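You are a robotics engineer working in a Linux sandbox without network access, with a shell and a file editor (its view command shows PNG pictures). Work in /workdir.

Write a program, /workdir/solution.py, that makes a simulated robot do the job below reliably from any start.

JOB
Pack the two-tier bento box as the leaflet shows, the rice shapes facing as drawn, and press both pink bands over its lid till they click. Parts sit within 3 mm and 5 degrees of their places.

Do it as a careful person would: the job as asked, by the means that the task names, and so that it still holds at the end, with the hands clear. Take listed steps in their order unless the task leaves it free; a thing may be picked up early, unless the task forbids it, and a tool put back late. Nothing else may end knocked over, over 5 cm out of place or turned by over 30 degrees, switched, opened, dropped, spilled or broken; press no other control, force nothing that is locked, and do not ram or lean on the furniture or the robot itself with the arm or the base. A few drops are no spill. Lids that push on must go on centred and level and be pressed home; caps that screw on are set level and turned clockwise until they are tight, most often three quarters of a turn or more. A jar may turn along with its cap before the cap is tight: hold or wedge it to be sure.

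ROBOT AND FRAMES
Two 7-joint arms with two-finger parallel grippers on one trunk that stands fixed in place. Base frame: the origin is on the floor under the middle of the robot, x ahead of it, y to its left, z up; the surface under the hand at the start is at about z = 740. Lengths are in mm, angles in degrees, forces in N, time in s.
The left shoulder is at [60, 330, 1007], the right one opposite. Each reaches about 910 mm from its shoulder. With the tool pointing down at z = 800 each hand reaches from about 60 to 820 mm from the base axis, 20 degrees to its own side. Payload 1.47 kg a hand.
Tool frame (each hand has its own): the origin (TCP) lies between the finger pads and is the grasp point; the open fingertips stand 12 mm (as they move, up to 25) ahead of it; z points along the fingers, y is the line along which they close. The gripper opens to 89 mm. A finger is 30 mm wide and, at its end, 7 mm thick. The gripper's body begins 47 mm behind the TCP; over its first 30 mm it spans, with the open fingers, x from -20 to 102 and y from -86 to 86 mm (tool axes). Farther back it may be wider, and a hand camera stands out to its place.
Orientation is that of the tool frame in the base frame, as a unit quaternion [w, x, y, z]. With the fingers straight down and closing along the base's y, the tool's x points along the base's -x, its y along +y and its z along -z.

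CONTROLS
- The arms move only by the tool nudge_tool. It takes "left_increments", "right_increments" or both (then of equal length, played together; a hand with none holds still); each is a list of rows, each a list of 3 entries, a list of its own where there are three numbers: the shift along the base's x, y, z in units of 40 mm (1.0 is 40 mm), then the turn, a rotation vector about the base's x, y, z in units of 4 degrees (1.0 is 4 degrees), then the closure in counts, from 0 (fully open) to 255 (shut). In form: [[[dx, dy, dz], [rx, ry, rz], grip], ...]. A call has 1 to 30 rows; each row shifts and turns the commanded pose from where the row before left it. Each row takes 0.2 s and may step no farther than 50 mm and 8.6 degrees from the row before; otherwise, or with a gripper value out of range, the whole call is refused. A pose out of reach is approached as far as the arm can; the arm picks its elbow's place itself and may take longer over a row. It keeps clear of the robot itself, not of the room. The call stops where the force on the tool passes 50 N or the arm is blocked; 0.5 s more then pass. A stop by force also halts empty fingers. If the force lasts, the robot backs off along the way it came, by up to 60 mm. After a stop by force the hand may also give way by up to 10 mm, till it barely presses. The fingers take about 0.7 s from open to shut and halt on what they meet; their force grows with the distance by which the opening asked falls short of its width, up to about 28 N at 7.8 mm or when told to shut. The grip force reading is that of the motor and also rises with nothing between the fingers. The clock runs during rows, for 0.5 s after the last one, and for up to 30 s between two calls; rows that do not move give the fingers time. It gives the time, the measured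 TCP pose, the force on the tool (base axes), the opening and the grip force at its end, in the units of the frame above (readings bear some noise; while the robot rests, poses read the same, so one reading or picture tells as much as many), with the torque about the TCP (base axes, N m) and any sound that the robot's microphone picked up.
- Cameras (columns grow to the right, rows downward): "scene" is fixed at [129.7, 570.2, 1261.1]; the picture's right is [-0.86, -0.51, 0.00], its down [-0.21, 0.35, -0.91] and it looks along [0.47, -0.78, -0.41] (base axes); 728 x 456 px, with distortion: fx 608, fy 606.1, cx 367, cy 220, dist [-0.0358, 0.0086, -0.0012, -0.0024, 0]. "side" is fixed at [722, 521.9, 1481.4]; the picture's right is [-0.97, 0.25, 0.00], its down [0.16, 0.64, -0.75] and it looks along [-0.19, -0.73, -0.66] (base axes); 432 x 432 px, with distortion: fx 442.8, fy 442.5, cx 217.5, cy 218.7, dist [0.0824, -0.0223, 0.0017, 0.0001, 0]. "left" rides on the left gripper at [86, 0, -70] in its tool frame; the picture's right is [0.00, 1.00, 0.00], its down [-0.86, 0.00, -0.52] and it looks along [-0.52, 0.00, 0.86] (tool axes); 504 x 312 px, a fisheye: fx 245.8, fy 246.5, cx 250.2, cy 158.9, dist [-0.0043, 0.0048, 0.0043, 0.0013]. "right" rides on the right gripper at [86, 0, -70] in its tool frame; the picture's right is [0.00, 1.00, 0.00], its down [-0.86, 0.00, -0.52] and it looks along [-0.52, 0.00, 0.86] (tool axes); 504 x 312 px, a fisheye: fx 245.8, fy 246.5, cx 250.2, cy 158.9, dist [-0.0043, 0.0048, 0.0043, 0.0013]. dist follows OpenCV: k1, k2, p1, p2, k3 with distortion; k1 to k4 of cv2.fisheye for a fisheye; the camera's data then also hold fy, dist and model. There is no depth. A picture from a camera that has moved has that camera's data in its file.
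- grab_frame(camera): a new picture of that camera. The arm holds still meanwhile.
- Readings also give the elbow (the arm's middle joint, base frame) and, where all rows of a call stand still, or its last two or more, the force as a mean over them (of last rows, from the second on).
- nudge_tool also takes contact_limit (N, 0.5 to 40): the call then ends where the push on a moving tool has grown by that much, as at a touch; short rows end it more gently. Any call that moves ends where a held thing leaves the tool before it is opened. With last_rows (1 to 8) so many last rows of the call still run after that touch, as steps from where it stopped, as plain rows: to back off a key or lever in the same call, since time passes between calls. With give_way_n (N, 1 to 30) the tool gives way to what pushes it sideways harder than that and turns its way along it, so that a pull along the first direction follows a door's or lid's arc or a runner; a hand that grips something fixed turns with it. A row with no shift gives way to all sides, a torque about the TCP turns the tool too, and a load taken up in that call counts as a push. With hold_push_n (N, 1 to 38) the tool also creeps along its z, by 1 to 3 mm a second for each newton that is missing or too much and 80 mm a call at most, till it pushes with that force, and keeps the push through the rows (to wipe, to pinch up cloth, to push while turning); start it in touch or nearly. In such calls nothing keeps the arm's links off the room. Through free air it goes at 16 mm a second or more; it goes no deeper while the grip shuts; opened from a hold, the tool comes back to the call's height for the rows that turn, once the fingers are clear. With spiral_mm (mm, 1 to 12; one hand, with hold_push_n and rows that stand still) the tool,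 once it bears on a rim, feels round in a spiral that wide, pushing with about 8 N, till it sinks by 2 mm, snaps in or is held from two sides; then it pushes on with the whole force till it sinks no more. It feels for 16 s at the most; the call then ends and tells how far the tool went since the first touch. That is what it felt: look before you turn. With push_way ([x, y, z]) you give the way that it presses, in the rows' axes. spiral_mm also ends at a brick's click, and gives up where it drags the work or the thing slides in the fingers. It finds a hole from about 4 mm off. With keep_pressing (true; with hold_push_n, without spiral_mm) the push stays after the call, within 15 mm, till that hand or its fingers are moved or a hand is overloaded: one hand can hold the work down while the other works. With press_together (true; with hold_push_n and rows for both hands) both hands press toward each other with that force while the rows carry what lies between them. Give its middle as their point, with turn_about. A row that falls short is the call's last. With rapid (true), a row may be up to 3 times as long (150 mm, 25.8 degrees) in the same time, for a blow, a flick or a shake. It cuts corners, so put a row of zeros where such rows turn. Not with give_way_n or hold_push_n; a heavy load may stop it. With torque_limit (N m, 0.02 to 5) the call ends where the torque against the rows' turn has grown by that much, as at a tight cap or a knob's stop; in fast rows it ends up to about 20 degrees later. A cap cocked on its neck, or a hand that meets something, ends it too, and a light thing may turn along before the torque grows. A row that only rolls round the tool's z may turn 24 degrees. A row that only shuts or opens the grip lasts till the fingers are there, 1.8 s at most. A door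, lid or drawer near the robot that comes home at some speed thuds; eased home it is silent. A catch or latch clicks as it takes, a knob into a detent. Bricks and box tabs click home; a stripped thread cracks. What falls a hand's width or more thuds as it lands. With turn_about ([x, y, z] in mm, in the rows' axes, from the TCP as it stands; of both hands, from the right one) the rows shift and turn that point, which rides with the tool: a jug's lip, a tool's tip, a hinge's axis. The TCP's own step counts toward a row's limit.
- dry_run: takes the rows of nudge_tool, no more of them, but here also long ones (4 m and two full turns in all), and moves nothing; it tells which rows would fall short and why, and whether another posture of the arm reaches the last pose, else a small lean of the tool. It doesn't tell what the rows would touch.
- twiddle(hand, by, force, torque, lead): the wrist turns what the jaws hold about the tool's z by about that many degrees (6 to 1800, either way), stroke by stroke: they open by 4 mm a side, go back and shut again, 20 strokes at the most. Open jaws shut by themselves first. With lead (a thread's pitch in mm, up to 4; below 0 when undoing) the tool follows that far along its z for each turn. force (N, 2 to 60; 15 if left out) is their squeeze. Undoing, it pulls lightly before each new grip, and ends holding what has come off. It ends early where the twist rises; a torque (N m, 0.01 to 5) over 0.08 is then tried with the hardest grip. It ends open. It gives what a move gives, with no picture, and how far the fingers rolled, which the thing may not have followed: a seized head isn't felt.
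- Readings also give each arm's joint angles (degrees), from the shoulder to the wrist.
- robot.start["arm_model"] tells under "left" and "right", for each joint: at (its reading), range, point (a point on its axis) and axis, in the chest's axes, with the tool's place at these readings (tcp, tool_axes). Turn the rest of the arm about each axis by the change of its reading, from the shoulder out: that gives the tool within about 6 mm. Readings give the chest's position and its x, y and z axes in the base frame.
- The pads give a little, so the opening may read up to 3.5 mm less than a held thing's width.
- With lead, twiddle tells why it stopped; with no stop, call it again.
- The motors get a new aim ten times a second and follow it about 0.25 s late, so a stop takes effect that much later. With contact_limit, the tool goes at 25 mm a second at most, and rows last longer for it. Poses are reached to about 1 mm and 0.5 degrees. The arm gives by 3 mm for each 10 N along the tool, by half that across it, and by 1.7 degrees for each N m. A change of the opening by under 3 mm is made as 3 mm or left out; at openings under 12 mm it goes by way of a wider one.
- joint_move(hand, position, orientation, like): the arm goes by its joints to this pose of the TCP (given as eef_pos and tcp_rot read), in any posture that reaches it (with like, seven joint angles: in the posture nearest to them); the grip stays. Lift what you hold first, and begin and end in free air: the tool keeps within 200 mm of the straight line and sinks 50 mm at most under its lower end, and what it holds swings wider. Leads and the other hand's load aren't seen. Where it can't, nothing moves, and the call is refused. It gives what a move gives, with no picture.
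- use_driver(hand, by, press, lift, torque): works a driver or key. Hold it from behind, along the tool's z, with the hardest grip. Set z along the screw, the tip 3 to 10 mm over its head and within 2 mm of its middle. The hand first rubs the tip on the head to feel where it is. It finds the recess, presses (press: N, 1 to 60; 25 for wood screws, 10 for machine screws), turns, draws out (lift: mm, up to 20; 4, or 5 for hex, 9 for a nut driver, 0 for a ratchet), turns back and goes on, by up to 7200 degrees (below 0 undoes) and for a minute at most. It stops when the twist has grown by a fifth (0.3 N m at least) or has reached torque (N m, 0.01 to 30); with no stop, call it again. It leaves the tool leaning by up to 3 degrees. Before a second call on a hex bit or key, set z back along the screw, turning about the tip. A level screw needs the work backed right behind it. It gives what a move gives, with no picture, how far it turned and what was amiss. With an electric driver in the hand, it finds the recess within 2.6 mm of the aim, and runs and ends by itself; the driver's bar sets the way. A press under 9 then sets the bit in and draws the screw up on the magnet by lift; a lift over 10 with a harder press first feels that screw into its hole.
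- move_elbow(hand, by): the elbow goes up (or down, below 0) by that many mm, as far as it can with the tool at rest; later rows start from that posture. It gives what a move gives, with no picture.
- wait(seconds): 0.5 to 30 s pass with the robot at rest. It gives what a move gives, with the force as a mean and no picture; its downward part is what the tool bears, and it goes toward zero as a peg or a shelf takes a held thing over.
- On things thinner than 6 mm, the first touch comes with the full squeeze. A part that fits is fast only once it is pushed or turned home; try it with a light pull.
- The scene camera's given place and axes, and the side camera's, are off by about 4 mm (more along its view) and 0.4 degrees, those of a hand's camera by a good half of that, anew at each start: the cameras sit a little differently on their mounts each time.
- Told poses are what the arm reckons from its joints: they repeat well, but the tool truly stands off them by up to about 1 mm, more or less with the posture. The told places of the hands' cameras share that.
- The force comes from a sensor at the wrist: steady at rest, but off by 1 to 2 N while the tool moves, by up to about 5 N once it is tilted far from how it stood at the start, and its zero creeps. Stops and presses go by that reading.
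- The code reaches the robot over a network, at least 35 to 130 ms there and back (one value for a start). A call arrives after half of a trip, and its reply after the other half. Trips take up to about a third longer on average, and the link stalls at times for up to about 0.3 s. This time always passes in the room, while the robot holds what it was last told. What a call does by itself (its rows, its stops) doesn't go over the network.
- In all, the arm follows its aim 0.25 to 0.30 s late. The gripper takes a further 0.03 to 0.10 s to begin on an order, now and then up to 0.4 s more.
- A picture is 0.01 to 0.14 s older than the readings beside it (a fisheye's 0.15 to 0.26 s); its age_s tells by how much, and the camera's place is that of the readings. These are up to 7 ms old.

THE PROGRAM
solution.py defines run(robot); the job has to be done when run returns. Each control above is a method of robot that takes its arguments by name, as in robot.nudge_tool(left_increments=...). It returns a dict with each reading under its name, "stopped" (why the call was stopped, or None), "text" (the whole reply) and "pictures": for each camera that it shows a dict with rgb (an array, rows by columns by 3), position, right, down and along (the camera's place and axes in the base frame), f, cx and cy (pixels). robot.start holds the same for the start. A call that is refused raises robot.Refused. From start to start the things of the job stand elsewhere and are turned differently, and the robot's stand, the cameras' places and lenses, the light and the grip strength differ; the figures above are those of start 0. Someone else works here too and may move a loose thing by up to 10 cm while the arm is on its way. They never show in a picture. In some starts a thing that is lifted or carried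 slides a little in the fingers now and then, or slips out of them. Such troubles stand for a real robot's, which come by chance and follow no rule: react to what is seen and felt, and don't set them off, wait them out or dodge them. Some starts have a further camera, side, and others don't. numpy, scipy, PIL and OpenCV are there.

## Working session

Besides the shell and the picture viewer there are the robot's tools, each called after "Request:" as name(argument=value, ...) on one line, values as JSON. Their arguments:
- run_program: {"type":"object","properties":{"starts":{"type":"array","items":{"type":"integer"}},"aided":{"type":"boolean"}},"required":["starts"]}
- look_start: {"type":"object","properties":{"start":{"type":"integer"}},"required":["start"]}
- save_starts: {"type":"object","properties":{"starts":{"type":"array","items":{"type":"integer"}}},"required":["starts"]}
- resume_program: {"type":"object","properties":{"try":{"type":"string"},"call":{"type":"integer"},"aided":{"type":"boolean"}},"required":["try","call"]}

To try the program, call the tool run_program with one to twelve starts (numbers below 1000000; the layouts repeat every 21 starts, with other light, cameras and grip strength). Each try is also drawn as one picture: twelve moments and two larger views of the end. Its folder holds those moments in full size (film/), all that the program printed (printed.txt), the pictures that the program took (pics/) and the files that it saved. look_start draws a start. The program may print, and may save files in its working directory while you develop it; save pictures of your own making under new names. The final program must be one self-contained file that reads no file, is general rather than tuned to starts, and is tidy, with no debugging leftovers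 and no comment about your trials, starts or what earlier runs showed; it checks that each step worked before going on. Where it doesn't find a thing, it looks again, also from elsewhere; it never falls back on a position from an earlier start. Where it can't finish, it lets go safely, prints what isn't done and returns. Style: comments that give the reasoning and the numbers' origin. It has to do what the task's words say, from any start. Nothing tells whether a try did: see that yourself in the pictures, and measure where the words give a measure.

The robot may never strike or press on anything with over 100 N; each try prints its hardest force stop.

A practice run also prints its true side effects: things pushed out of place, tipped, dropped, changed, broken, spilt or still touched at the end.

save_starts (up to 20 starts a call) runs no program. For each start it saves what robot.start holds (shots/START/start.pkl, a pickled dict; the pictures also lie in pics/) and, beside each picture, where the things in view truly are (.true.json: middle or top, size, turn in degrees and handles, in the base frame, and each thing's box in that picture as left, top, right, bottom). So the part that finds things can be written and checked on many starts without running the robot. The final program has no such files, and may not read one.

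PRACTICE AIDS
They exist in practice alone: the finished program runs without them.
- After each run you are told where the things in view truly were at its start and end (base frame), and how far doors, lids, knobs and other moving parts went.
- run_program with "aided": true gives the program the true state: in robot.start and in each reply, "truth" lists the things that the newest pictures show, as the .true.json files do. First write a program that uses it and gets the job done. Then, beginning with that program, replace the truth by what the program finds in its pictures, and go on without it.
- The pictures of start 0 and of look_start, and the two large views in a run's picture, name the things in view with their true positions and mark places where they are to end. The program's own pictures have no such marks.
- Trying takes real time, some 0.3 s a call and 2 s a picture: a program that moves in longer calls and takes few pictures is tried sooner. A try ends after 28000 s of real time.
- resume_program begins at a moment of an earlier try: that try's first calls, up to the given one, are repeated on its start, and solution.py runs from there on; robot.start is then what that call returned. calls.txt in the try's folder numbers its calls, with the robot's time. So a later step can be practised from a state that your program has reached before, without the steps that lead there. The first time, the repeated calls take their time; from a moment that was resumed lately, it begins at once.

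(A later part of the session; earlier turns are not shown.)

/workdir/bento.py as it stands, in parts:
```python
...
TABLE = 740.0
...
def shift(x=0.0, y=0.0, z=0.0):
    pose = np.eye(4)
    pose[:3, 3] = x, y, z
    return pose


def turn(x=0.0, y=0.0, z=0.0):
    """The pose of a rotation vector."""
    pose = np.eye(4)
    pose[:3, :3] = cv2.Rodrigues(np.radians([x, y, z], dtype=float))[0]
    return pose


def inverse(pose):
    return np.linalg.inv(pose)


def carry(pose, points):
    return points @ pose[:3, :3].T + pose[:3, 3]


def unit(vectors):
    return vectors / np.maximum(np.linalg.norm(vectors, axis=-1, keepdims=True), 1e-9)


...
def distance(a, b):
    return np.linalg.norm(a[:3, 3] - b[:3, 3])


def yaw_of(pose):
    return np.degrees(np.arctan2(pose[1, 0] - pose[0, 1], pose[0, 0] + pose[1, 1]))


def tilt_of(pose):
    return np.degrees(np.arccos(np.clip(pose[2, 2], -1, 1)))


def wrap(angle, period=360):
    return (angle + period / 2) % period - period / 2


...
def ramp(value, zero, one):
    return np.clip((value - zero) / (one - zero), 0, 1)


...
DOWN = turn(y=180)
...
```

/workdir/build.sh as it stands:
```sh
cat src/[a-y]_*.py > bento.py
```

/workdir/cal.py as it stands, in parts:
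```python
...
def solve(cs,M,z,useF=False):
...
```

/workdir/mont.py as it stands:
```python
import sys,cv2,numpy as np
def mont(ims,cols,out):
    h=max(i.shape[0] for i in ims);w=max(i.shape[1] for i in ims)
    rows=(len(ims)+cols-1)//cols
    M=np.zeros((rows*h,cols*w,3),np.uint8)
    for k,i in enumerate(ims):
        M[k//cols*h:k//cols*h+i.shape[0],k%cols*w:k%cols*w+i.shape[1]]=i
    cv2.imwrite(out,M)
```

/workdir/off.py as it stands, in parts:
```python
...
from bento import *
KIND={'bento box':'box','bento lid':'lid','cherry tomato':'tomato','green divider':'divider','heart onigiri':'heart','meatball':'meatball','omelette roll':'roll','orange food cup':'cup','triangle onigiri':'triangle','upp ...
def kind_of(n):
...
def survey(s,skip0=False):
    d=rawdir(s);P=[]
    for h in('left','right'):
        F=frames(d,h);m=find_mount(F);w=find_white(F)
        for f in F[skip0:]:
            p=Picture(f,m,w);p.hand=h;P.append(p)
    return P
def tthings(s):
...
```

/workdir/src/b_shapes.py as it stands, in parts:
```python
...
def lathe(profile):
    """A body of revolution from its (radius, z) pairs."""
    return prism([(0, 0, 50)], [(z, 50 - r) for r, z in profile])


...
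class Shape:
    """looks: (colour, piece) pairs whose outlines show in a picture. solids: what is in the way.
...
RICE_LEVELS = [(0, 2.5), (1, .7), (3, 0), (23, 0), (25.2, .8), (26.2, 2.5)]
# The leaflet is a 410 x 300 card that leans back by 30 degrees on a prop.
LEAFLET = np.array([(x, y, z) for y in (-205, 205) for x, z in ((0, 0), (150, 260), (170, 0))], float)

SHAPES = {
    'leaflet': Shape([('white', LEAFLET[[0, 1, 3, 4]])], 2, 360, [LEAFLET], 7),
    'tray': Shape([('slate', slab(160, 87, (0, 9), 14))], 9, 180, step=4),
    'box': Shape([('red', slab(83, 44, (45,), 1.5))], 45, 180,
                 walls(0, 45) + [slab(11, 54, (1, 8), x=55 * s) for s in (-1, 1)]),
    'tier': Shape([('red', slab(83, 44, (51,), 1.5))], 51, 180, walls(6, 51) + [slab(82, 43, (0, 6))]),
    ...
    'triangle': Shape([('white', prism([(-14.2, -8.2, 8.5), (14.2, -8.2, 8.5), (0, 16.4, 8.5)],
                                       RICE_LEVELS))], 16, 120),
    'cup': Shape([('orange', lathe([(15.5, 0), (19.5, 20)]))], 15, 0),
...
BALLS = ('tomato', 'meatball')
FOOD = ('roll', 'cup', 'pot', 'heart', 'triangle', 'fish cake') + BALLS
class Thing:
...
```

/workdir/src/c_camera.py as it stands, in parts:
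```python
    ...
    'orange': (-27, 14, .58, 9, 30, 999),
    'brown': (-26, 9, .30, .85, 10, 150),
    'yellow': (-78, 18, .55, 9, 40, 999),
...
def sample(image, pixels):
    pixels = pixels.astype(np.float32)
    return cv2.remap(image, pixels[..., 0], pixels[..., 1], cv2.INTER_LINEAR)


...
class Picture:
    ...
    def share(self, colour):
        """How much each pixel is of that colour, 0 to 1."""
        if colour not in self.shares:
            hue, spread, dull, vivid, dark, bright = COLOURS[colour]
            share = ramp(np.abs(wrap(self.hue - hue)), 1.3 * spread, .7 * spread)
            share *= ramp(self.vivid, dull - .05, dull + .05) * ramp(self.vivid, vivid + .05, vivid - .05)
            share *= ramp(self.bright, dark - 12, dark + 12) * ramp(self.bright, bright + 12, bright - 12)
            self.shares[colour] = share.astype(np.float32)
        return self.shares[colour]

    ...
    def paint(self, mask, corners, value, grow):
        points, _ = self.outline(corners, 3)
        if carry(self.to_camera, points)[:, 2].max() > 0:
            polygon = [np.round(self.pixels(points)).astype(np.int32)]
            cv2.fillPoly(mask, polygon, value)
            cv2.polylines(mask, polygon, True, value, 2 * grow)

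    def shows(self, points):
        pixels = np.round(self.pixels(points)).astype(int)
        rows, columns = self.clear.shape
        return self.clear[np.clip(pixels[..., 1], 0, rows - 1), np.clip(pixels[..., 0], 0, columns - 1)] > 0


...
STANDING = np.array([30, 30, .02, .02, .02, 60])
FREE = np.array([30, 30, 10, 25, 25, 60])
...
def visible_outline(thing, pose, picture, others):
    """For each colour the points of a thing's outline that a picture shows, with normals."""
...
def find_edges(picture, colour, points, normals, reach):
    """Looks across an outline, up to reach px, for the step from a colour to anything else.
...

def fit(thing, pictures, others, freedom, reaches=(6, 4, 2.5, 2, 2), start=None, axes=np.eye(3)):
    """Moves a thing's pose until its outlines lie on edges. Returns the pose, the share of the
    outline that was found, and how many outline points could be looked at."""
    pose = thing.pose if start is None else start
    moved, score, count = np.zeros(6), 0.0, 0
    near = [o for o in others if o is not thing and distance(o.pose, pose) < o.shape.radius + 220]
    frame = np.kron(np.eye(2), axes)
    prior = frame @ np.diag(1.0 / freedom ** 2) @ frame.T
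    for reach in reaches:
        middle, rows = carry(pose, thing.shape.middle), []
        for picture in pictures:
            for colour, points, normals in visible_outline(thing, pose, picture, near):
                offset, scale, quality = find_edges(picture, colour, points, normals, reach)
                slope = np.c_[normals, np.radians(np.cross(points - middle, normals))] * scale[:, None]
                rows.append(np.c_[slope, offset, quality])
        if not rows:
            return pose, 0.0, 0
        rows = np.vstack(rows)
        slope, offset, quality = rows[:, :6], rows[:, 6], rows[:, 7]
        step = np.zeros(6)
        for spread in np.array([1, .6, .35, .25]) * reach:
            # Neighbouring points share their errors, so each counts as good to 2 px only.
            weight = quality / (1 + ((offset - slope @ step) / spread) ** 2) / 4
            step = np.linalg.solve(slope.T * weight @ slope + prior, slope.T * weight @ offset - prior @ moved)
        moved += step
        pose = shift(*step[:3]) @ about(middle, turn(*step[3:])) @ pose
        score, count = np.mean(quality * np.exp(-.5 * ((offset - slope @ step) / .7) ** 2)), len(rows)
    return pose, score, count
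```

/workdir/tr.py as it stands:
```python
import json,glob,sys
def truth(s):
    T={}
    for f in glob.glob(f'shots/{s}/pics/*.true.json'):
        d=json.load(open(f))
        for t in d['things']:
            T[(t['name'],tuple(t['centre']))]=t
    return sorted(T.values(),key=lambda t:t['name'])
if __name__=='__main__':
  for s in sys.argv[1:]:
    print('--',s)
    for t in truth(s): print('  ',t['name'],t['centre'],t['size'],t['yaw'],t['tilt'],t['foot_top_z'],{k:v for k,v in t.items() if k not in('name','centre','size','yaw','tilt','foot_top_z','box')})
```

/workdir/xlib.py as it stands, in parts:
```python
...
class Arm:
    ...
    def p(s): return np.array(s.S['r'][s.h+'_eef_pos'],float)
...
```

View /workdir/v/a.png

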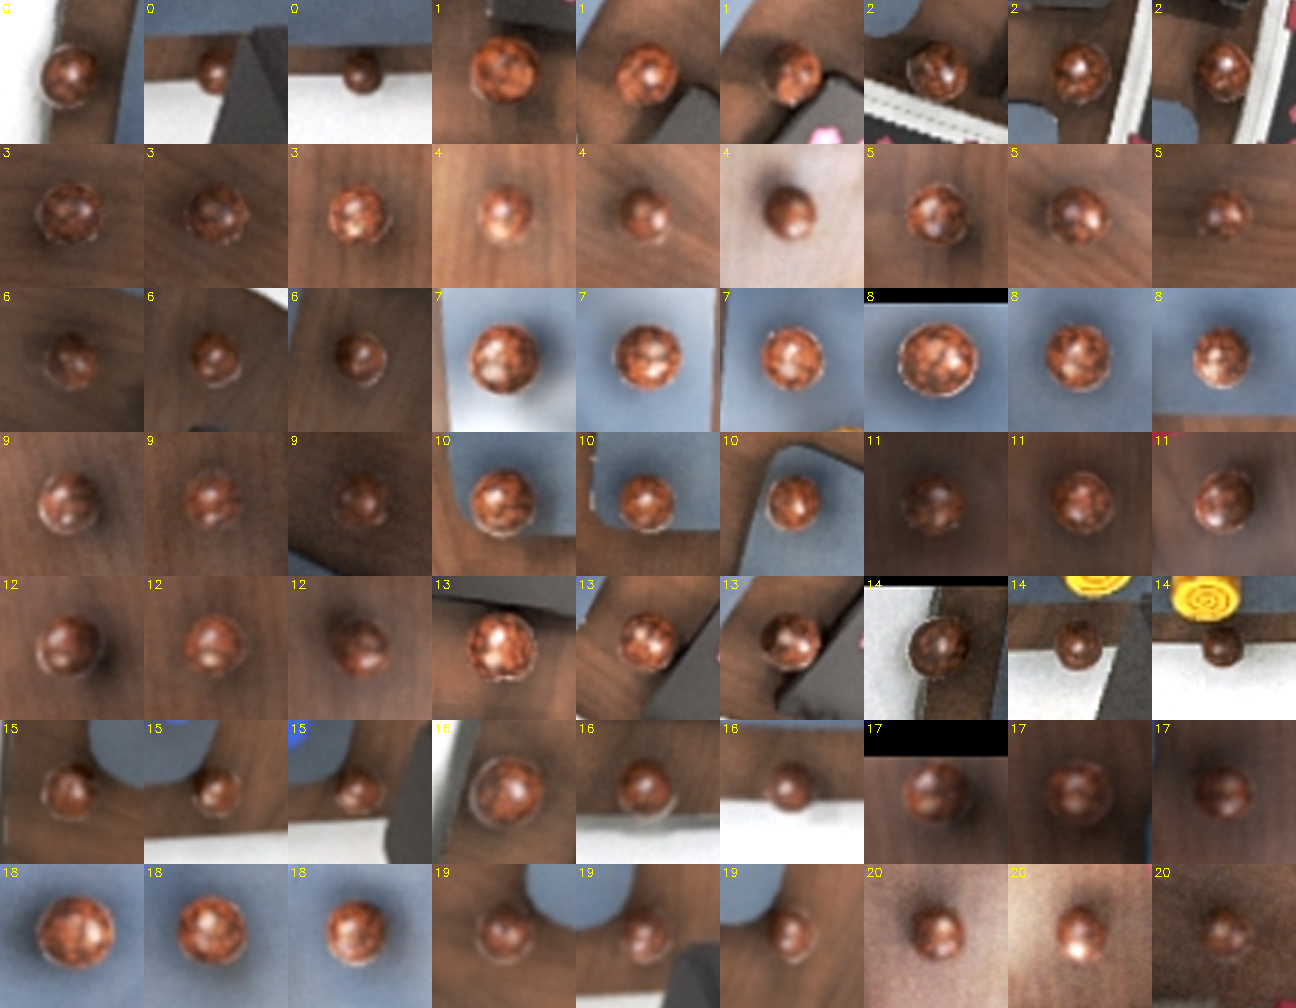

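```bash
cd /workdir && python - <<'E'
s=open('src/b_shapes.py').read()
s=s.replace('''# The leaflet is a 410 x 300 card that leans back by 30 degrees on a prop.
LEAFLET = np.array([(x, y, z) for y in (-205, 205) for x, z in ((0, 0), (150, 260), (170, 0))], float)
''','''# The leaflet leans back by 30 degrees, and others stand in line with it. The origin is its
# lower right corner.
LEAFLETS = np.array([(x, y, z) for y in (0, 900) for x, z in ((0, 0), (150, 260), (170, 0))], float)
''').replace("""    'leaflet': Shape([('white', LEAFLET[[0, 1, 3, 4]])], 2, 360, [LEAFLET], 7),
""","""    'leaflets': Shape([], 0, 360, [LEAFLETS], 7),
""")
open('src/b_shapes.py','w').write(s)
s=open('src/c_camera.py').read()
s=s.replace("""            self.shares[colour] = share.astype(np.float32)
""","""            if colour == 'brown':
                # Wood in shadow is as brown as the meatball, but neither speckled nor glossy.
                grey = np.log(self.rgb.sum(2) + 24)
                speckle = np.abs(cv2.GaussianBlur(grey, (0, 0), 1) - cv2.GaussianBlur(grey, (0, 0), 2.5))
                speckle = cv2.GaussianBlur(np.minimum(speckle, .08), (0, 0), 1.5)
                share = cv2.GaussianBlur(share, (0, 0), 1.5) * ramp(speckle, .005, .04)
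            self.shares[colour] = share.astype(np.float32)
""").replace("'brown': (-26, 9, .30, .85, 10, 150)","'brown': (-22, 14, .22, 1.1, 10, 999)")
s=s.replace("""    near = [o for o in others if o is not thing and distance(o.pose, pose) < o.shape.radius + 220]
""","""    near = [o for o in others if o is not thing and o.kind not in ('leaflets', 'tray')
            and distance(o.pose, pose) < o.shape.radius + 220]
""")
open('src/c_camera.py','w').write(s)
E
cat > src/d_world.py <<'E'


# ------------------------------------------------------------------------------ finding things

CELL = 2.0
# In this order, so that what is large and plain is known before what could be mistaken for it.
KIT = (('tray', 1), ('box', 1), ('tier', 1), ('lid', 1), ('band', 2), ('divider', 4), ('roll', 2), ('pot', 1),
       ('heart', 2), ('triangle', 1), ('fish cake', 1), ('cup', 2), ('tomato', 1), ('meatball', 1))


def cells(x_range, y_range):
    return np.stack(np.meshgrid(np.arange(*x_range, CELL), np.arange(*y_range, CELL), indexing='ij'), -1)


def section(grid, heights, pictures, image_of, known=()):
    """The mean of what the pictures show at a layer of points, and its weight. Inside a part all
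    pictures agree on its colour. Pixels that show known things are left out."""
    points = np.dstack([grid, np.broadcast_to(heights, grid.shape[:2])]).astype(np.float32)
    total = weight = np.zeros(grid.shape[:2])
    for picture in pictures:
        mask = picture.clear.copy()
        for thing in known:
            floor = thing.kind in ('box', 'tier', 'tray')
            for piece in thing.shape.solids[floor:5]:
                picture.paint(mask, carry(thing.pose, piece), 0, 2)
        pixels = picture.pixels(points)
        steep = sample(mask, pixels) * unit(points - picture.eye)[..., 2] ** 2
        total, weight = total + steep * sample(image_of(picture), pixels), weight + steep
    return total / (weight + 1e-6), ramp(weight, 0, 1)


def stencils(shape, yaw):
    """A shape's section from above, and a ring round it."""
    size = int(shape.radius / CELL) + 8
    inside = np.zeros((2 * size + 1, 2 * size + 1), np.uint8)
    for colour, piece in shape.looks:
        if colour == shape.looks[0][0] and piece[:, 2].max() >= shape.section:
            corners = (carry(turn(z=yaw), piece)[:, 1::-1] / CELL + size) * 16
            cv2.fillConvexPoly(inside, cv2.convexHull(np.round(corners).astype(np.int32)), 1, shift=4)
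    away = ndimage.distance_transform_edt(1 - inside) * CELL
    return inside.astype(np.float32), ((away > 4) & (away < 13)).astype(np.float32)


def spots(shape, grid, share, weight, count):
    """The best places and turns for a shape in a section: (contrast, x, y, yaw)."""
    yaws = np.arange(0, shape.repeat or 1, min(30, 400 / shape.radius))
    both, contrasts = np.dstack([share * weight, weight]).astype(np.float32), []
    for yaw in yaws:
        inside, ring = (cv2.filter2D(both, -1, s / s.sum(), borderType=cv2.BORDER_CONSTANT)
                        for s in stencils(shape, yaw))
        contrasts.append(inside[..., 0] / (.7 * inside[..., 1] + .3) - ring[..., 0] / (ring[..., 1] + .05))
    contrast = np.max(contrasts, 0)
    i, j = np.nonzero((contrast >= ndimage.maximum_filter(contrast, 11)) & (contrast > .04))
    return [(contrast[i[k], j[k]], *grid[i[k], j[k]], yaws[np.argmax([c[i[k], j[k]] for c in contrasts])])
            for k in np.argsort(-contrast[i, j])[:count]]


def step_in(profile, width):
    """The index at which a profile rises most."""
    return np.argmax(np.convolve(np.pad(profile, width, 'edge'), np.repeat([1, -1], width), 'valid'))


def warmth(picture):
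    """Wood is much redder than it is blue, wall and paper are not."""
    return ramp(np.log((picture.rgb[..., 0] + 8) / (picture.rgb[..., 2] + 8)), .05, .35).astype(np.float32)


def nearest(pictures, point, count):
    pictures = [picture for picture in pictures if picture.shows(point)]
    return sorted(pictures, key=lambda picture: np.linalg.norm(picture.eye - point))[:count]


class World:
    def __init__(self):
        self.wall = None
        self.things = []

    def of(self, *kinds):
        return [thing for thing in self.things if thing.kind in kinds]

    def ground(self, xy, without=None):
        """The height of what a thing would stand on there."""
        xy = np.asarray(xy, float)[..., :2]
        height = np.full(xy.shape[:-1], TABLE)
        for thing in self.of('tray', 'box', 'tier'):
            if thing is not without:
                floor = thing.shape.bounds[0, 1]
                inside = (np.abs((xy - thing.pose[:2, 3]) @ thing.pose[:2, :2]) < floor[:2]).all(-1)
                height = np.where(inside, np.maximum(height, thing.pose[2, 3] + floor[2]), height)
        return height

    def find_wall(self, pictures):
        """The wall on the right is where the wood ends."""
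        grid = cells((330, 800), (-720, -380))
        wood, weight = section(grid, TABLE, pictures, warmth)
        wood = (wood * weight).sum(0) / (weight.sum(0) + 1)
        self.wall = grid[0, step_in(np.maximum.accumulate(wood), 6), 1] - CELL / 2

    def find_leaflets(self, pictures):
        grid = cells((800, 980), (self.wall + 20, self.wall + 560))
        wood, _ = section(grid, TABLE + 3, pictures, warmth)
        paper, _ = section(grid, TABLE + 3, pictures, lambda picture: picture.share('white'))
        front = step_in(paper[:, 100:].mean(1), 4)
        right = step_in(np.median((paper - wood)[front:front + 6], 0), 20)
        self.things.append(Thing('leaflets', shift(*grid[front, right] - CELL, TABLE)))

    def set_down(self, thing, pose):
        """The pose raised or lowered until the thing rests on the ground."""
        low = carry(pose, thing.shape.corners)[:, 2].min()
        return shift(z=self.ground(carry(pose, thing.shape.middle), thing) - low) @ pose

    def refine(self, thing, pictures, start, reaches=(6, 4, 2.5, 2, 2)):
        """Fits a thing from a start. Food may lean on an edge, so its tilt is left free, but a
        small tilt is put down to the fit. Returns the pose, the score and the points seen."""
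        if thing.kind not in FOOD and tilt_of(start) < 10:
            return fit(thing, pictures, self.things, STANDING, reaches, start)
        free = fit(thing, pictures, self.things, FREE, reaches, start)
        if tilt_of(free[0]) > 40:
            return free
        middle = carry(free[0], thing.shape.middle)
        upright = self.set_down(thing, shift(*middle) @ turn(z=yaw_of(free[0])))
        standing = fit(thing, pictures, self.things, STANDING, reaches[-3:], upright)
        return free if tilt_of(free[0]) > 8 and free[1] > 1.08 * standing[1] else standing

    def explain(self, thing, pictures, x, y, yaw):
        """The best pose and score for a thing at a spot, standing or fallen over."""
        shape = thing.shape
        turns = [turn(z=yaw)]
        if thing.kind in FOOD and thing.kind not in BALLS:
            rolls = np.arange(0, shape.repeat or 1, 60)
            turns += [turn(z=yaw + roll) for roll in rolls[1:]]
            turns += [turn(z=way) @ turn(x=90) @ turn(z=roll) for way in range(0, 360, 60) for roll in rolls]
        starts = [self.set_down(thing, shift(x, y) @ t @ shift(*-shape.middle)) for t in turns]
        pictures = nearest(pictures, carry(starts[0], shape.middle), 9)

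        def merit(result):
            return result[1] * (1 if tilt_of(result[0]) < 40 else .85)

        if len(starts) > 1:
            rough = [fit(thing, pictures[:3], self.things, STANDING, (9, 6, 3), start) for start in starts]
            best = sorted(rough, key=merit)[-2:] + rough[:1]
            starts = [pose for pose, _, _ in best]
        return max((self.refine(thing, pictures, start) for start in starts), key=merit)[:2]

    def search(self, kind, count, pictures, area):
        """Up to so many things of a kind that are not known yet, in an area (x and y ranges)."""
        shape, grid = SHAPES[kind], cells(*area)
        heights = shape.section + (self.ground(grid) if kind in FOOD else TABLE)
        share, weight = section(grid, heights, pictures, lambda p: p.share(shape.looks[0][0]), self.things)
        found, places = [], spots(shape, grid, share, weight, count + 3)
        for contrast, x, y, yaw in places:
            if contrast > .45 * places[0][0]:
                thing = Thing(kind, shift(x, y, TABLE))
                thing.pose, thing.score = self.explain(thing, pictures, x, y, yaw)
                thing.contrast = contrast
                found.append((contrast * thing.score, thing))
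        self.debug = found
        chosen = []
        for merit, thing in sorted(found, key=lambda entry: -entry[0]):
            if len(chosen) < count and all(np.linalg.norm(thing.middle - o.middle) > 18 for o in chosen):
                chosen.append(thing)
        return chosen
E
sh build.sh; cat > det.py <<'E'
from off import *
def detect(s,verbose=True):
    P=survey(s);T=tthings(s);W=World();t0=time.time()
    W.find_wall(P);W.find_leaflets(P);out=[f'== {s} wall {W.wall} leaf {W.things[0].pose[:2,3]}']
    for kind,n in KIT:
        F=W.search(kind,n,P,((240,990),(W.wall,330)));W.things+=F
        tt=[t for t in T if t.kind==kind];o=''
        for f in F:
            d=min(tt,key=lambda t:np.linalg.norm(t.middle-f.middle)) if tt else None
            e=np.linalg.norm((d.middle-f.middle)[:2]) if d else -1
            bad=d and (e>7.5 or (kind not in BALLS and abs(d.t['tilt']-tilt_of(f.pose))>9) or (f.shape.repeat and abs(wrap(yaw_of(f.pose)-d.t['yaw'],f.shape.repeat))>8))
            o+=f"{'!!' if bad else ''}[{f.contrast:.2f} {f.score:.2f}"+(f" t{tilt_of(f.pose):.0f}/{d.t['tilt'] if d else ''}" if tilt_of(f.pose)>1 or bad else '')+(f" e{e:.0f} @{f.middle[:2].round()} y{yaw_of(f.pose):.0f}/{d.t['yaw']}" if bad else '')+']'
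        rest=[(m,t) for m,t in W.debug if all(np.linalg.norm(t.middle-f.middle)>18 for f in F)]
        if rest: m,t=max(rest,key=lambda e:e[0]);o+=f'({t.contrast:.2f} {t.score:.2f})'
        out.append(kind[:4]+o+('MISSING' if len(F)<n else ''))
    print(' '.join(out),f'{time.time()-t0:.0f}s',flush=True)
    return P,W
if __name__=='__main__':
    from multiprocessing import Pool
    def f(s):
        P,W=detect(s);return [(t.kind,t.pose) for t in W.things],W.wall
    S=[int(a) for a in sys.argv[1:]] or range(21)
    with Pool(2) as p: R=p.map(f,S,1)
    if len(S)==21: pickle.dump(R,open('worlds.pkl','wb'))
E
export OMP_NUM_THREADS=1 OPENBLAS_NUM_THREADS=1; python det.py 0 1 2 9
```

```text
== 1 wall -483.0 leaf [ 860. -339.] tray[0.84 0.29](0.48 0.20) box!![0.95 0.50 t0/0 e209 @[719.  97.] y75/-90.0](0.96 0.45) tier!![0.89 0.27 t0/0 e212 @[ 671. -110.] y89/75.0](0.90 0.27) lid[0.67 0.28](0.43 0.07) band[0.84 0.63][0.81 0.58] divi[0.77 0.34][0.73 0.32][0.69 0.31][0.60 0.35](0.46 0.17) roll[0.84 0.78][0.59 0.77 t23/23](0.45 0.21) pot[0.92 0.29] hear[0.83 0.72][0.76 0.61](0.55 0.28) tria[0.75 0.51](0.69 0.35) fish[0.68 0.42](0.38 0.25) cup[0.89 0.62][0.89 0.52] toma[0.83 0.66](0.45 0.05) meat[0.43 0.25](0.28 0.13) 16s
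== 0 wall -583.0 leaf [ 860. -437.] tray[0.75 0.34](0.49 0.17) box[0.95 0.46](0.95 0.43) tier[0.96 0.51](0.95 0.19) lid[0.72 0.27](0.39 0.05) band[0.83 0.53][0.78 0.47] divi[0.75 0.38][0.63 0.41][0.69 0.37][0.70 0.33] roll[0.79 0.56][0.72 0.59](0.56 0.24) pot[0.75 0.35 t13/] hear[0.83 0.49][0.76 0.51](0.64 0.25) tria[0.84 0.48](0.68 0.41) fish[0.65 0.65 t12/](0.43 0.21) cup[0.88 0.51]!![0.87 0.42 t69/0 e4 @[ 754. -365.] y-164/-114.0] toma[0.88 0.51] meat[0.49 0.27](0.27 0.12) 18s
== 9 wall -481.0 leaf [ 868. -319.] tray[0.76 0.31](0.49 0.17) box[0.94 0.44](0.88 0.39) tier[0.93 0.39](0.93 0.20) lid[0.64 0.26](0.42 0.07) band[0.76 0.55][0.76 0.51](0.34 0.10) divi[0.75 0.40][0.71 0.34][0.65 0.32][0.59 0.31](0.45 0.17) roll[0.85 0.72][0.83 0.73](0.49 0.26) pot[0.36 0.23 t84/] hear[0.87 0.58]!![0.77 0.55 t14/0 e6 @[ 685. -464.] y-103/21.0](0.57 0.27) tria[0.82 0.55](0.68 0.23) fish[0.82 0.50 t17/] cup[0.75 0.51][0.58 0.34] toma[0.84 0.35](0.38 0.03) meat[0.53 0.17](0.26 0.14) 15s
== 2 wall -583.0 leaf [ 862. -439.] tray[0.65 0.25](0.54 0.18) box[0.97 0.55](0.93 0.44) tier[0.97 0.58](0.95 0.19) lid[0.74 0.34](0.36 0.07) band[0.83 0.67][0.81 0.62] divi[0.57 0.37][0.62 0.34][0.67 0.31][0.56 0.31](0.31 0.22) roll[0.81 0.81][0.82 0.80](0.60 0.25) pot[0.65 0.36 t101/] hear[0.76 0.64][0.64 0.65](0.69 0.28) tria!![0.67 0.29 t90/0 e216 @[ 690. -348.] y6/81.0](0.63 0.22) fish[0.54 0.35 t22/](0.41 0.23) cup[0.69 0.74][0.85 0.59] toma[0.83 0.73] meat[0.49 0.33](0.23 0.10) 17s
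```

```bash
cd /workdir && python - <<'E'
s=open('src/d_world.py').read()
a=s.index('    def search(')
s=s[:a]+'''    def search(self, kinds, pictures, area):
        """Things of these kinds that are not known yet, in an area (x and y ranges). Kinds that
        share a colour are searched for together, and the best sharing out of the spots wins."""
        grid, options = cells(*area), {}
        for kind in dict.fromkeys(kinds):
            shape, options[kind] = SHAPES[kind], [None]
            heights = shape.section + (self.ground(grid) if kind in FOOD else TABLE)
            share, weight = section(grid, heights, pictures, lambda p: p.share(shape.looks[0][0]), self.things)
            places = spots(shape, grid, share, weight, len(kinds) + 3)
            for contrast, x, y, yaw in places:
                if contrast > .45 * places[0][0]:
                    thing = Thing(kind, shift(x, y, TABLE))
                    thing.pose, score = self.explain(thing, pictures, x, y, yaw)
                    thing.score = contrast * score
                    thing.contrast = contrast
                    options[kind] += [thing] * int(thing.score > .04)
        self.debug = options
        choices = ([thing for thing in choice if thing] for choice in itertools.product(*map(options.get, kinds)))
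        return max((choice for choice in choices
                    if all(np.linalg.norm(a.middle - b.middle) > 22 for a, b in itertools.combinations(choice, 2))),
                   key=lambda choice: sum(thing.score for thing in choice))
'''
s=s.replace('''KIT = (('tray', 1), ('box', 1), ('tier', 1), ('lid', 1), ('band', 2), ('divider', 4), ('roll', 2), ('pot', 1),
       ('heart', 2), ('triangle', 1), ('fish cake', 1), ('cup', 2), ('tomato', 1), ('meatball', 1))''',
'''KIT = (['tray'], ['box', 'tier'], ['lid'], ['band'] * 2, ['divider'] * 4, ['roll'] * 2, ['pot'], ['heart'] * 2,
       ['triangle', 'fish cake'], ['cup'] * 2, ['tomato'], ['meatball'])''')
open('src/d_world.py','w').write(s)
s=open('src/b_shapes.py').read()
s=s.replace("""                                       RICE_LEVELS))], 16, 120),""","""                                       RICE_LEVELS)), ('red', lathe([(5, 26), (5, 26.4)]))], 16, 120),""")
open('src/b_shapes.py','w').write(s)
s=open('det.py').read()
a=s.index("    for kind,n in KIT");b=s.index("    print(' '.join")
s=s[:a]+'''    for kinds in KIT:
        F=W.search(kinds,P,((240,990),(W.wall,330)));W.things+=F;o=''
        for f in F:
            kind=f.kind;tt=[t for t in T if t.kind==kind]
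            d=min(tt,key=lambda t:np.linalg.norm(t.middle-f.middle)) if tt else None
            e=np.linalg.norm((d.middle-f.middle)[:2]) if d else -1
            bad=d and (e>7.5 or (kind not in BALLS and abs(d.t['tilt']-tilt_of(f.pose))>15) or (f.shape.repeat and abs(wrap(yaw_of(f.pose)-d.t['yaw'],f.shape.repeat))>8))
            if bad or tilt_of(f.pose)>40: o+=f"{'!!' if bad else ''}{kind}[{f.score:.2f} t{tilt_of(f.pose):.0f}"+(f"/{d.t['tilt']} e{e:.0f} @{f.middle[:2].round()} y{yaw_of(f.pose):.0f}/{d.t['yaw']}" if bad else '')+']'
        rest=[t for v in W.debug.values() for t in v if t and all(np.linalg.norm(t.middle-f.middle)>22 for f in F)]
        if rest and F:
            t=max(rest,key=lambda t:t.score);m=min(f.score for f in F)
            if t.score>.6*m: o+=f'{t.kind}({t.score:.2f}/{m:.2f} @{t.middle[:2].round()})'
        if F and min(f.score for f in F)<.1: o+=f'{kinds[0]} low {min(f.score for f in F):.2f}'
        if o or len(F)<len(kinds): out.append(o+('MISSING '+kinds[0] if len(F)<len(kinds) else ''))
'''+s[b:]
open('det.py','w').write(s)
E
sh build.sh; export OMP_NUM_THREADS=1 OPENBLAS_NUM_THREADS=1; python det.py
```

```text
== 1 wall -483.0 leaf [ 860. -339.] 17s
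== 0 wall -583.0 leaf [ 860. -437.] !!cup[0.36 t69/0 e4 @[ 754. -365.] y-164/-114.0] 18s
== 3 wall -483.0 leaf [ 864. -327.] !!roll[0.34 t77/0 e2 @[ 638. -435.] y-133/21.0] 17s
== 2 wall -583.0 leaf [ 862. -439.] pot[0.23 t101] fish cake(0.09/0.14 @[ 281. -599.]) 19s
== 5 wall -483.0 leaf [ 876. -295.] !!roll[0.33 t78/0 e0 @[ 557. -436.] y-127/-178.0] !!cup[0.42 t105/0 e1 @[ 717. -433.] y5/-144.0] 15s
== 4 wall -483.0 leaf [ 868. -321.] 17s
== 6 wall -483.0 leaf [ 862. -337.] !!heart[0.37 t17/0 e5 @[ 730. -260.] y-165/75.0] meatball low 0.08 16s
== 7 wall -483.0 leaf [ 868. -325.] 16s
== 9 wall -481.0 leaf [ 868. -319.] pot[0.08 t84]pot low 0.08 !!heart[0.42 t14/0 e6 @[ 685. -464.] y-103/21.0] meatball low 0.09 15s
== 8 wall -483.0 leaf [ 866. -325.] 17s
== 10 wall -483.0 leaf [ 860. -337.] !!triangle[0.26 t120/0 e4 @[ 632. -435.] y61/108.0] 16s
== 11 wall -531.0 leaf [ 862. -387.] tray(0.11/0.15 @[ 719. -400.]) meatball low 0.09 16s
== 12 wall -483.0 leaf [ 866. -337.] !!heart[0.36 t0/0 e5 @[ 563. -269.] y13/-113.0] meatball low 0.08 16s
== 13 wall -481.0 leaf [ 862. -355.] 17s
== 14 wall -581.0 leaf [ 862. -443.] 16s
== 15 wall -531.0 leaf [ 864. -401.] !!heart[0.35 t23/18 e5 @[ 534. -500.] y125/-3.0] !!meatball[0.07 t0/76 e18 @[ 865. -502.] y1/61.0]meatball low 0.07 16s
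== 16 wall -481.0 leaf [ 864. -261.] 16s
== 17 wall -483.0 leaf [ 862. -337.] meatball low 0.07 14s
== 19 wall -481.0 leaf [ 870. -335.] 16s
== 18 wall -481.0 leaf [ 860. -337.] !!box[0.52 t0/0 e265 @[739. 131.] y92/-90.0]!!tier[0.19 t0/0 e264 @[ 667. -125.] y90/-88.0] 16s
== 20 wall -481.0 leaf [ 860. -337.] 16s
```

```bash
cd /workdir && python - <<'E'
s=open('src/d_world.py').read()
s=s.replace('''        wood, _ = section(grid, TABLE + 3, pictures, warmth)
        paper, _ = section(grid, TABLE + 3, pictures, lambda picture: picture.share('white'))
        front = step_in(paper[:, 100:].mean(1), 4)
        right = step_in(np.median((paper - wood)[front:front + 6], 0), 20)
''','''        paper, _ = section(grid, TABLE + 3, pictures, lambda picture: np.log(picture.rgb[..., 2] + 8))
        front = step_in(np.median(paper[:, 100:], 1), 3)
        right = step_in(np.median(paper[front:front + 5], 0), 20)
''')
a=s.index('    def explain(');b=s.index('    def search(')
s=s[:a]+'''    def explain(self, thing, pictures, x, y, yaw):
        """The best pose for a thing at a spot, standing or fallen over, and how well it fits."""
        shape, rolls, lying = thing.shape, [0], []
        if thing.kind in FOOD and thing.kind not in BALLS:
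            rolls = np.arange(0, shape.repeat or 1, 60)
            lying = [turn(z=way) @ turn(x=90) @ turn(z=roll) for way in range(0, 360, 60) for roll in rolls]
        standing, lying = ([self.set_down(thing, shift(x, y) @ t @ shift(*-shape.middle)) for t in turns]
                           for turns in ([turn(z=yaw + roll) for roll in rolls], lying))
        pictures = nearest(pictures, carry(standing[0], shape.middle), 8)

        def best(starts, count):
            poses = [fit(thing, pictures[:3], self.things, STANDING, (9, 6, 3), start)[0] for start in starts]
            return sorted(poses, key=lambda pose: -contrast_of(thing, pose, pictures[:3], self.things))[:count]

        results = []
        for start in best(standing, 3) + best(lying, 1):
            pose, score, _ = self.refine(thing, pictures, start)
            merit = contrast_of(thing, pose, pictures, self.things) * score ** .5
            results.append((pose, merit * (1 if tilt_of(pose) < 40 else .85)))
        return max(results, key=lambda result: result[1])

'''+s[b:]
s=s.replace('''                    thing.pose, score = self.explain(thing, pictures, x, y, yaw)
                    thing.score = contrast * score
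''','''                    thing.pose, thing.score = self.explain(thing, pictures, x, y, yaw)
''')
open('src/d_world.py','w').write(s)
s=open('src/c_camera.py').read()
a=s.index('def fit(')
s=s[:a]+'''def neighbours(thing, pose, others):
    """The things that could hide one."""
    return [o for o in others if o is not thing and o.kind not in ('leaflets', 'tray')
            and distance(o.pose, pose) < o.shape.radius + 220]


def contrast_of(thing, pose, pictures, others):
    """How much more of its own colour shows just inside a thing's outline than just outside."""
    steps = [0.0]
    for picture in pictures:
        for colour, points, normals in visible_outline(thing, pose, picture, neighbours(thing, pose, others)):
            across = points[:, None] + normals[:, None] * np.array([-3, -1.5, 1.5, 3, 5])[:, None]
            steps += list(sample(picture.share(colour), picture.pixels(across)) @ (.5, .5, -.4, -.3, -.3))
    return np.sum(steps) / (len(steps) + 10)


'''+s[a:]
s=s.replace("""    near = [o for o in others if o is not thing and o.kind not in ('leaflets', 'tray')
            and distance(o.pose, pose) < o.shape.radius + 220]
""","""    near = neighbours(thing, pose, others)
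""")
open('src/c_camera.py','w').write(s)
E
sh build.sh; export OMP_NUM_THREADS=1 OPENBLAS_NUM_THREADS=1; python det.py; cat > t.py <<'E'
from off import *
for s in range(21):
    P=survey(s);T=tthings(s);o=[]
    for t in T:
        if t.kind in('box','tier'):
            b=Thing('box',t.pose@shift(z=3));pose,sc,n=fit(b,nearest(P,b.middle,8),[u for u in T if u is not t],np.array([30,30,10,.02,.02,60]))
            o.append((t.kind,round(pose[2,3]-740,1),round(sc,2)))
    print(s,o)
E
python t.py
```

```text
== 1 wall -483.0 leaf [ 860. -339.] !!heart[0.30 t95/0 e8 @[ 505. -383.] y60/105.0]heart(0.21/0.30 @[533. 269.]) 16s
== 0 wall -583.0 leaf [ 860. -437.] pot[0.17 t109] !!cup[0.41 t113/0 e1 @[ 751. -360.] y83/-114.0] 17s
== 3 wall -483.0 leaf [ 864. -327.] !!roll[0.35 t102/0 e1 @[ 638. -435.] y60/21.0] heart(0.26/0.34 @[540. 267.]) 16s
== 2 wall -583.0 leaf [ 862. -437.] divider(0.10/0.16 @[515. 317.]) pot[0.22 t79] !!triangle[0.19 t80/0 e4 @[ 829. -513.] y-164/81.0] 18s
== 4 wall -483.0 leaf [ 868. -317.] pot[0.20 t119] 16s
== 5 wall -483.0 leaf [ 876. -293.] !!roll[0.34 t104/0 e1 @[ 558. -436.] y42/-178.0] !!heart[0.51 t19/20 e6 @[ 855. -398.] y135/10.0] 15s
== 6 wall -483.0 leaf [ 862. -337.] !!heart[0.47 t18/0 e5 @[ 730. -260.] y-164/75.0] !!meatball[0.08 t0/0 e14 @[ 897. -392.] y14/-175.0]meatball low 0.08 16s
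== 7 wall -483.0 leaf [ 868. -323.] pot[0.17 t112] 16s
== 9 wall -481.0 leaf [ 866. -317.] pot[0.09 t65]pot low 0.09 meatball low 0.10 15s
== 8 wall -483.0 leaf [ 866. -323.] pot[0.19 t119] 16s
== 10 wall -483.0 leaf [ 860. -337.] 16s
== 11 wall -531.0 leaf [ 862. -387.] pot[0.24 t58] meatball low 0.07 16s
== 12 wall -483.0 leaf [ 864. -335.] pot[0.21 t58] !!heart[0.40 t0/0 e5 @[ 563. -269.] y13/-113.0] 16s
== 13 wall -481.0 leaf [ 862. -355.] 17s
== 14 wall -581.0 leaf [ 864. -443.] pot[0.20 t119] tomato[0.57 t41] 17s
== 15 wall -531.0 leaf [ 866. -403.] divider(0.07/0.11 @[783. 343.]) pot[0.16 t122] fish cake[0.34 t108] !!meatball[0.05 t0/76 e19 @[ 866. -502.] y-0/61.0]meatball low 0.05 17s
== 16 wall -481.0 leaf [ 864. -259.] 17s
== 17 wall -483.0 leaf [ 860. -337.] 16s
== 18 wall -481.0 leaf [ 862. -337.] 18s
== 19 wall -481.0 leaf [ 870. -335.] 17s
== 20 wall -481.0 leaf [ 860. -337.] 16s
0 [('box', np.float64(-0.9), np.float64(0.43)), ('tier', np.float64(3.9), np.float64(0.55))]
1 [('box', np.float64(-1.3), np.float64(0.47)), ('tier', np.float64(2.3), np.float64(0.6))]
2 [('box', np.float64(-0.2), np.float64(0.54)), ('tier', np.float64(5.1), np.float64(0.57))]
3 [('box', np.float64(-1.6), np.float64(0.56)), ('tier', np.float64(1.8), np.float64(0.56))]
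4 [('box', np.float64(-1.8), np.float64(0.52)), ('tier', np.float64(2.7), np.float64(0.55))]
5 [('box', np.float64(-0.7), np.float64(0.52)), ('tier', np.float64(3.6), np.float64(0.52))]
6 [('box', np.float64(-1.0), np.float64(0.5)), ('tier', np.float64(4.2), np.float64(0.61))]
7 [('box', np.float64(-2.1), np.float64(0.6)), ('tier', np.float64(4.3), np.float64(0.63))]
8 [('box', np.float64(-2.0), np.float64(0.58)), ('tier', np.float64(4.7), np.float64(0.56))]
9 [('box', np.float64(-2.6), np.float64(0.5)), ('tier', np.float64(2.8), np.float64(0.51))]
10 [('box', np.float64(-1.4), np.float64(0.63)), ('tier', np.float64(4.1), np.float64(0.61))]
11 [('box', np.float64(-0.5), np.float64(0.58)), ('tier', np.float64(4.3), np.float64(0.67))]
12 [('box', np.float64(-2.8), np.float64(0.48)), ('tier', np.float64(3.5), np.float64(0.54))]
13 [('box', np.float64(-2.4), np.float64(0.56)), ('tier', np.float64(3.3), np.float64(0.65))]
14 [('box', np.float64(0.1), np.float64(0.57)), ('tier', np.float64(4.0), np.float64(0.6))]
15 [('box', np.float64(-2.4), np.float64(0.5)), ('tier', np.float64(5.5), np.float64(0.54))]
16 [('box', np.float64(-1.3), np.float64(0.54)), ('tier', np.float64(4.5), np.float64(0.54))]
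17 [('box', np.float64(-1.0), np.float64(0.47)), ('tier', np.float64(3.2), np.float64(0.59))]
18 [('box', np.float64(-3.3), np.float64(0.49)), ('tier', np.float64(1.6), np.float64(0.55))]
19 [('box', np.float64(-1.9), np.float64(0.5)), ('tier', np.float64(2.0), np.float64(0.57))]
20 [('box', np.float64(-1.1), np.float64(0.42)), ('tier', np.float64(3.0), np.float64(0.54))]
```

```bash
cd /workdir && cat > t.py <<'E'
from off import *
np.set_printoptions(suppress=True,precision=2,linewidth=150)
def camfit(p,T):
    tot=np.zeros(6)
    for reach in (6,4,2.5,2):
        rows=[]
        for t in T:
            for c,pts,n in visible_outline(t,t.pose,p,neighbours(t,t.pose,T)):
                o,sc,q=find_edges(p,c,pts,n,reach)
                pc=carry(p.to_camera,pts);nc=n@p.pose[:3,:3]
                rows.append(np.c_[-np.c_[nc,np.radians(np.cross(pc,nc))]*sc[:,None],o,q])
        if not rows: return None
        rows=np.vstack(rows);A,o,q=rows[:,:6],rows[:,6],rows[:,7];st=np.zeros(6);pr=np.diag(1/np.array([2,2,2,1,1,1.])**2)
        for sp in np.array([1,.6,.35,.25])*reach:
            w=q/(1+((o-A@st)/sp)**2)/4;st=np.linalg.solve(A.T*w@A+pr,A.T*w@o-pr@tot)
        tot+=st;p.pose=p.pose@shift(*st[:3])@turn(*st[3:]);p.eye=p.pose[:3,3];p.to_camera=inverse(p.pose)
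    return tot,len(rows)
for s in (0,3):
    P=survey(s);T=[t for t in tthings(s) if t.t['tilt']==0 and t.kind not in('lid','box','tier','meatball')]
    for t in T:
        if t.kind=='triangle': t.pose=t.pose@shift(0,-4.1,0)
    for p in P: print(s,p.hand,p.tool[:3,3].round(),round(yaw_of(p.tool@DOWN)),camfit(p,T))
E
python t.py
```

```text
0 left [ 462.  -16. 1056.] 0 (array([ 0.2 , -0.36, -0.3 , -0.15,  0.14, -0.04]), 690)
0 left [430.  60. 990.] 90 (array([-0.01,  0.15,  0.61,  0.03,  0.17, -0.15]), 106)
0 left [690. 190. 970.] 90 None
0 left [690. 170. 970.] -90 (array([ 0.24,  0.2 , -0.03, -0.07,  0.16,  0.01]), 121)
0 left [430. 120. 990.] -90 (array([ 0.24,  0.57, -0.32,  0.03,  0.01, -0.19]), 351)
0 right [ 350. -472. 1014.] 0 (array([ 0.26, -0.26,  0.99, -0.27,  0.01,  0.51]), 719)
0 right [ 430. -340.  990.] -90 (array([ 0.89, -0.72,  0.13,  0.23, -0.16,  0.55]), 532)
0 right [ 431. -131.  990.] -90 (array([-0.37,  0.74, -0.49,  0.46, -0.17,  0.31]), 545)
0 right [640. -90. 970.] -90 (array([ 0.37,  0.68, -1.04,  0.48, -0.2 ,  0.26]), 584)
0 right [ 720. -279.  960.] -90 (array([ 0.64,  0.88, -0.92,  0.46, -0.14,  0.33]), 460)
0 right [ 601. -380.  960.] -90 (array([ 0.75, -0.07, -0.15,  0.24, -0.16,  0.53]), 516)
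0 right [ 719. -340.  960.] 25 (array([ 0.12, -0.  ,  0.49, -0.09, -0.12,  0.76]), 158)
0 right [ 690. -140.  970.] 40 (array([ 0.3 ,  0.39, -0.09, -0.18, -0.04,  0.67]), 235)
0 right [ 540. -250.  989.] 90 (array([ 0.  ,  1.13,  0.24, -0.14, -0.18,  0.65]), 414)
0 right [ 400. -300.  990.] 30 (array([ 0.77,  0.04,  0.6 , -0.09, -0.  ,  0.57]), 543)
3 left [455.  84. 994.] 0 (array([ 1.09,  0.49,  0.57, -0.25, -0.06, -0.12]), 606)
3 left [430.  60. 989.] 90 (array([-0.12,  0.46,  0.6 , -0.27, -0.09, -0.07]), 294)
3 left [690. 190. 970.] 90 (array([-0.06,  0.12,  0.18, -0.29,  0.03, -0.26]), 129)
3 left [690. 170. 970.] -90 (array([-0.05,  0.26, -0.48, -0.07,  0.1 , -0.11]), 345)
3 left [430. 119. 990.] -90 (array([ 0.43,  0.39,  0.63, -0.07,  0.1 , -0.21]), 386)
3 right [ 459. -347.  990.] 0 (array([-0.51, -0.48,  0.54, -0.34,  0.28, -0.08]), 628)
3 right [ 430. -340.  990.] -90 (array([ 0.32, -0.1 , -0.17,  0.02,  0.08, -0.07]), 334)
3 right [ 430. -130.  990.] -90 (array([-0.12,  1.04, -0.38,  0.13,  0.14, -0.13]), 286)
3 right [639. -90. 970.] -90 (array([-0.04, -0.22, -0.06, -0.06,  0.15, -0.17]), 252)
3 right [ 720. -280.  960.] -90 (array([ 0.58, -0.22, -0.14,  0.  ,  0.05, -0.15]), 348)
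3 right [ 599. -380.  960.] -90 (array([ 0.45, -0.53,  0.  , -0.04,  0.11, -0.08]), 319)
3 right [ 720. -340.  960.] 25 (array([-0.63,  0.08,  0.15, -0.21,  0.28, -0.07]), 414)
3 right [ 690. -141.  970.] 40 (array([-0.29,  0.26, -1.06, -0.28,  0.26, -0.05]), 425)
3 right [ 540. -251.  990.] 90 (array([ 0.9 ,  0.86, -1.48, -0.15,  0.05, -0.13]), 389)
3 right [ 400. -300.  990.] 30 (array([ 0.13, -0.34,  0.17, -0.25,  0.11, -0.18]), 377)
```

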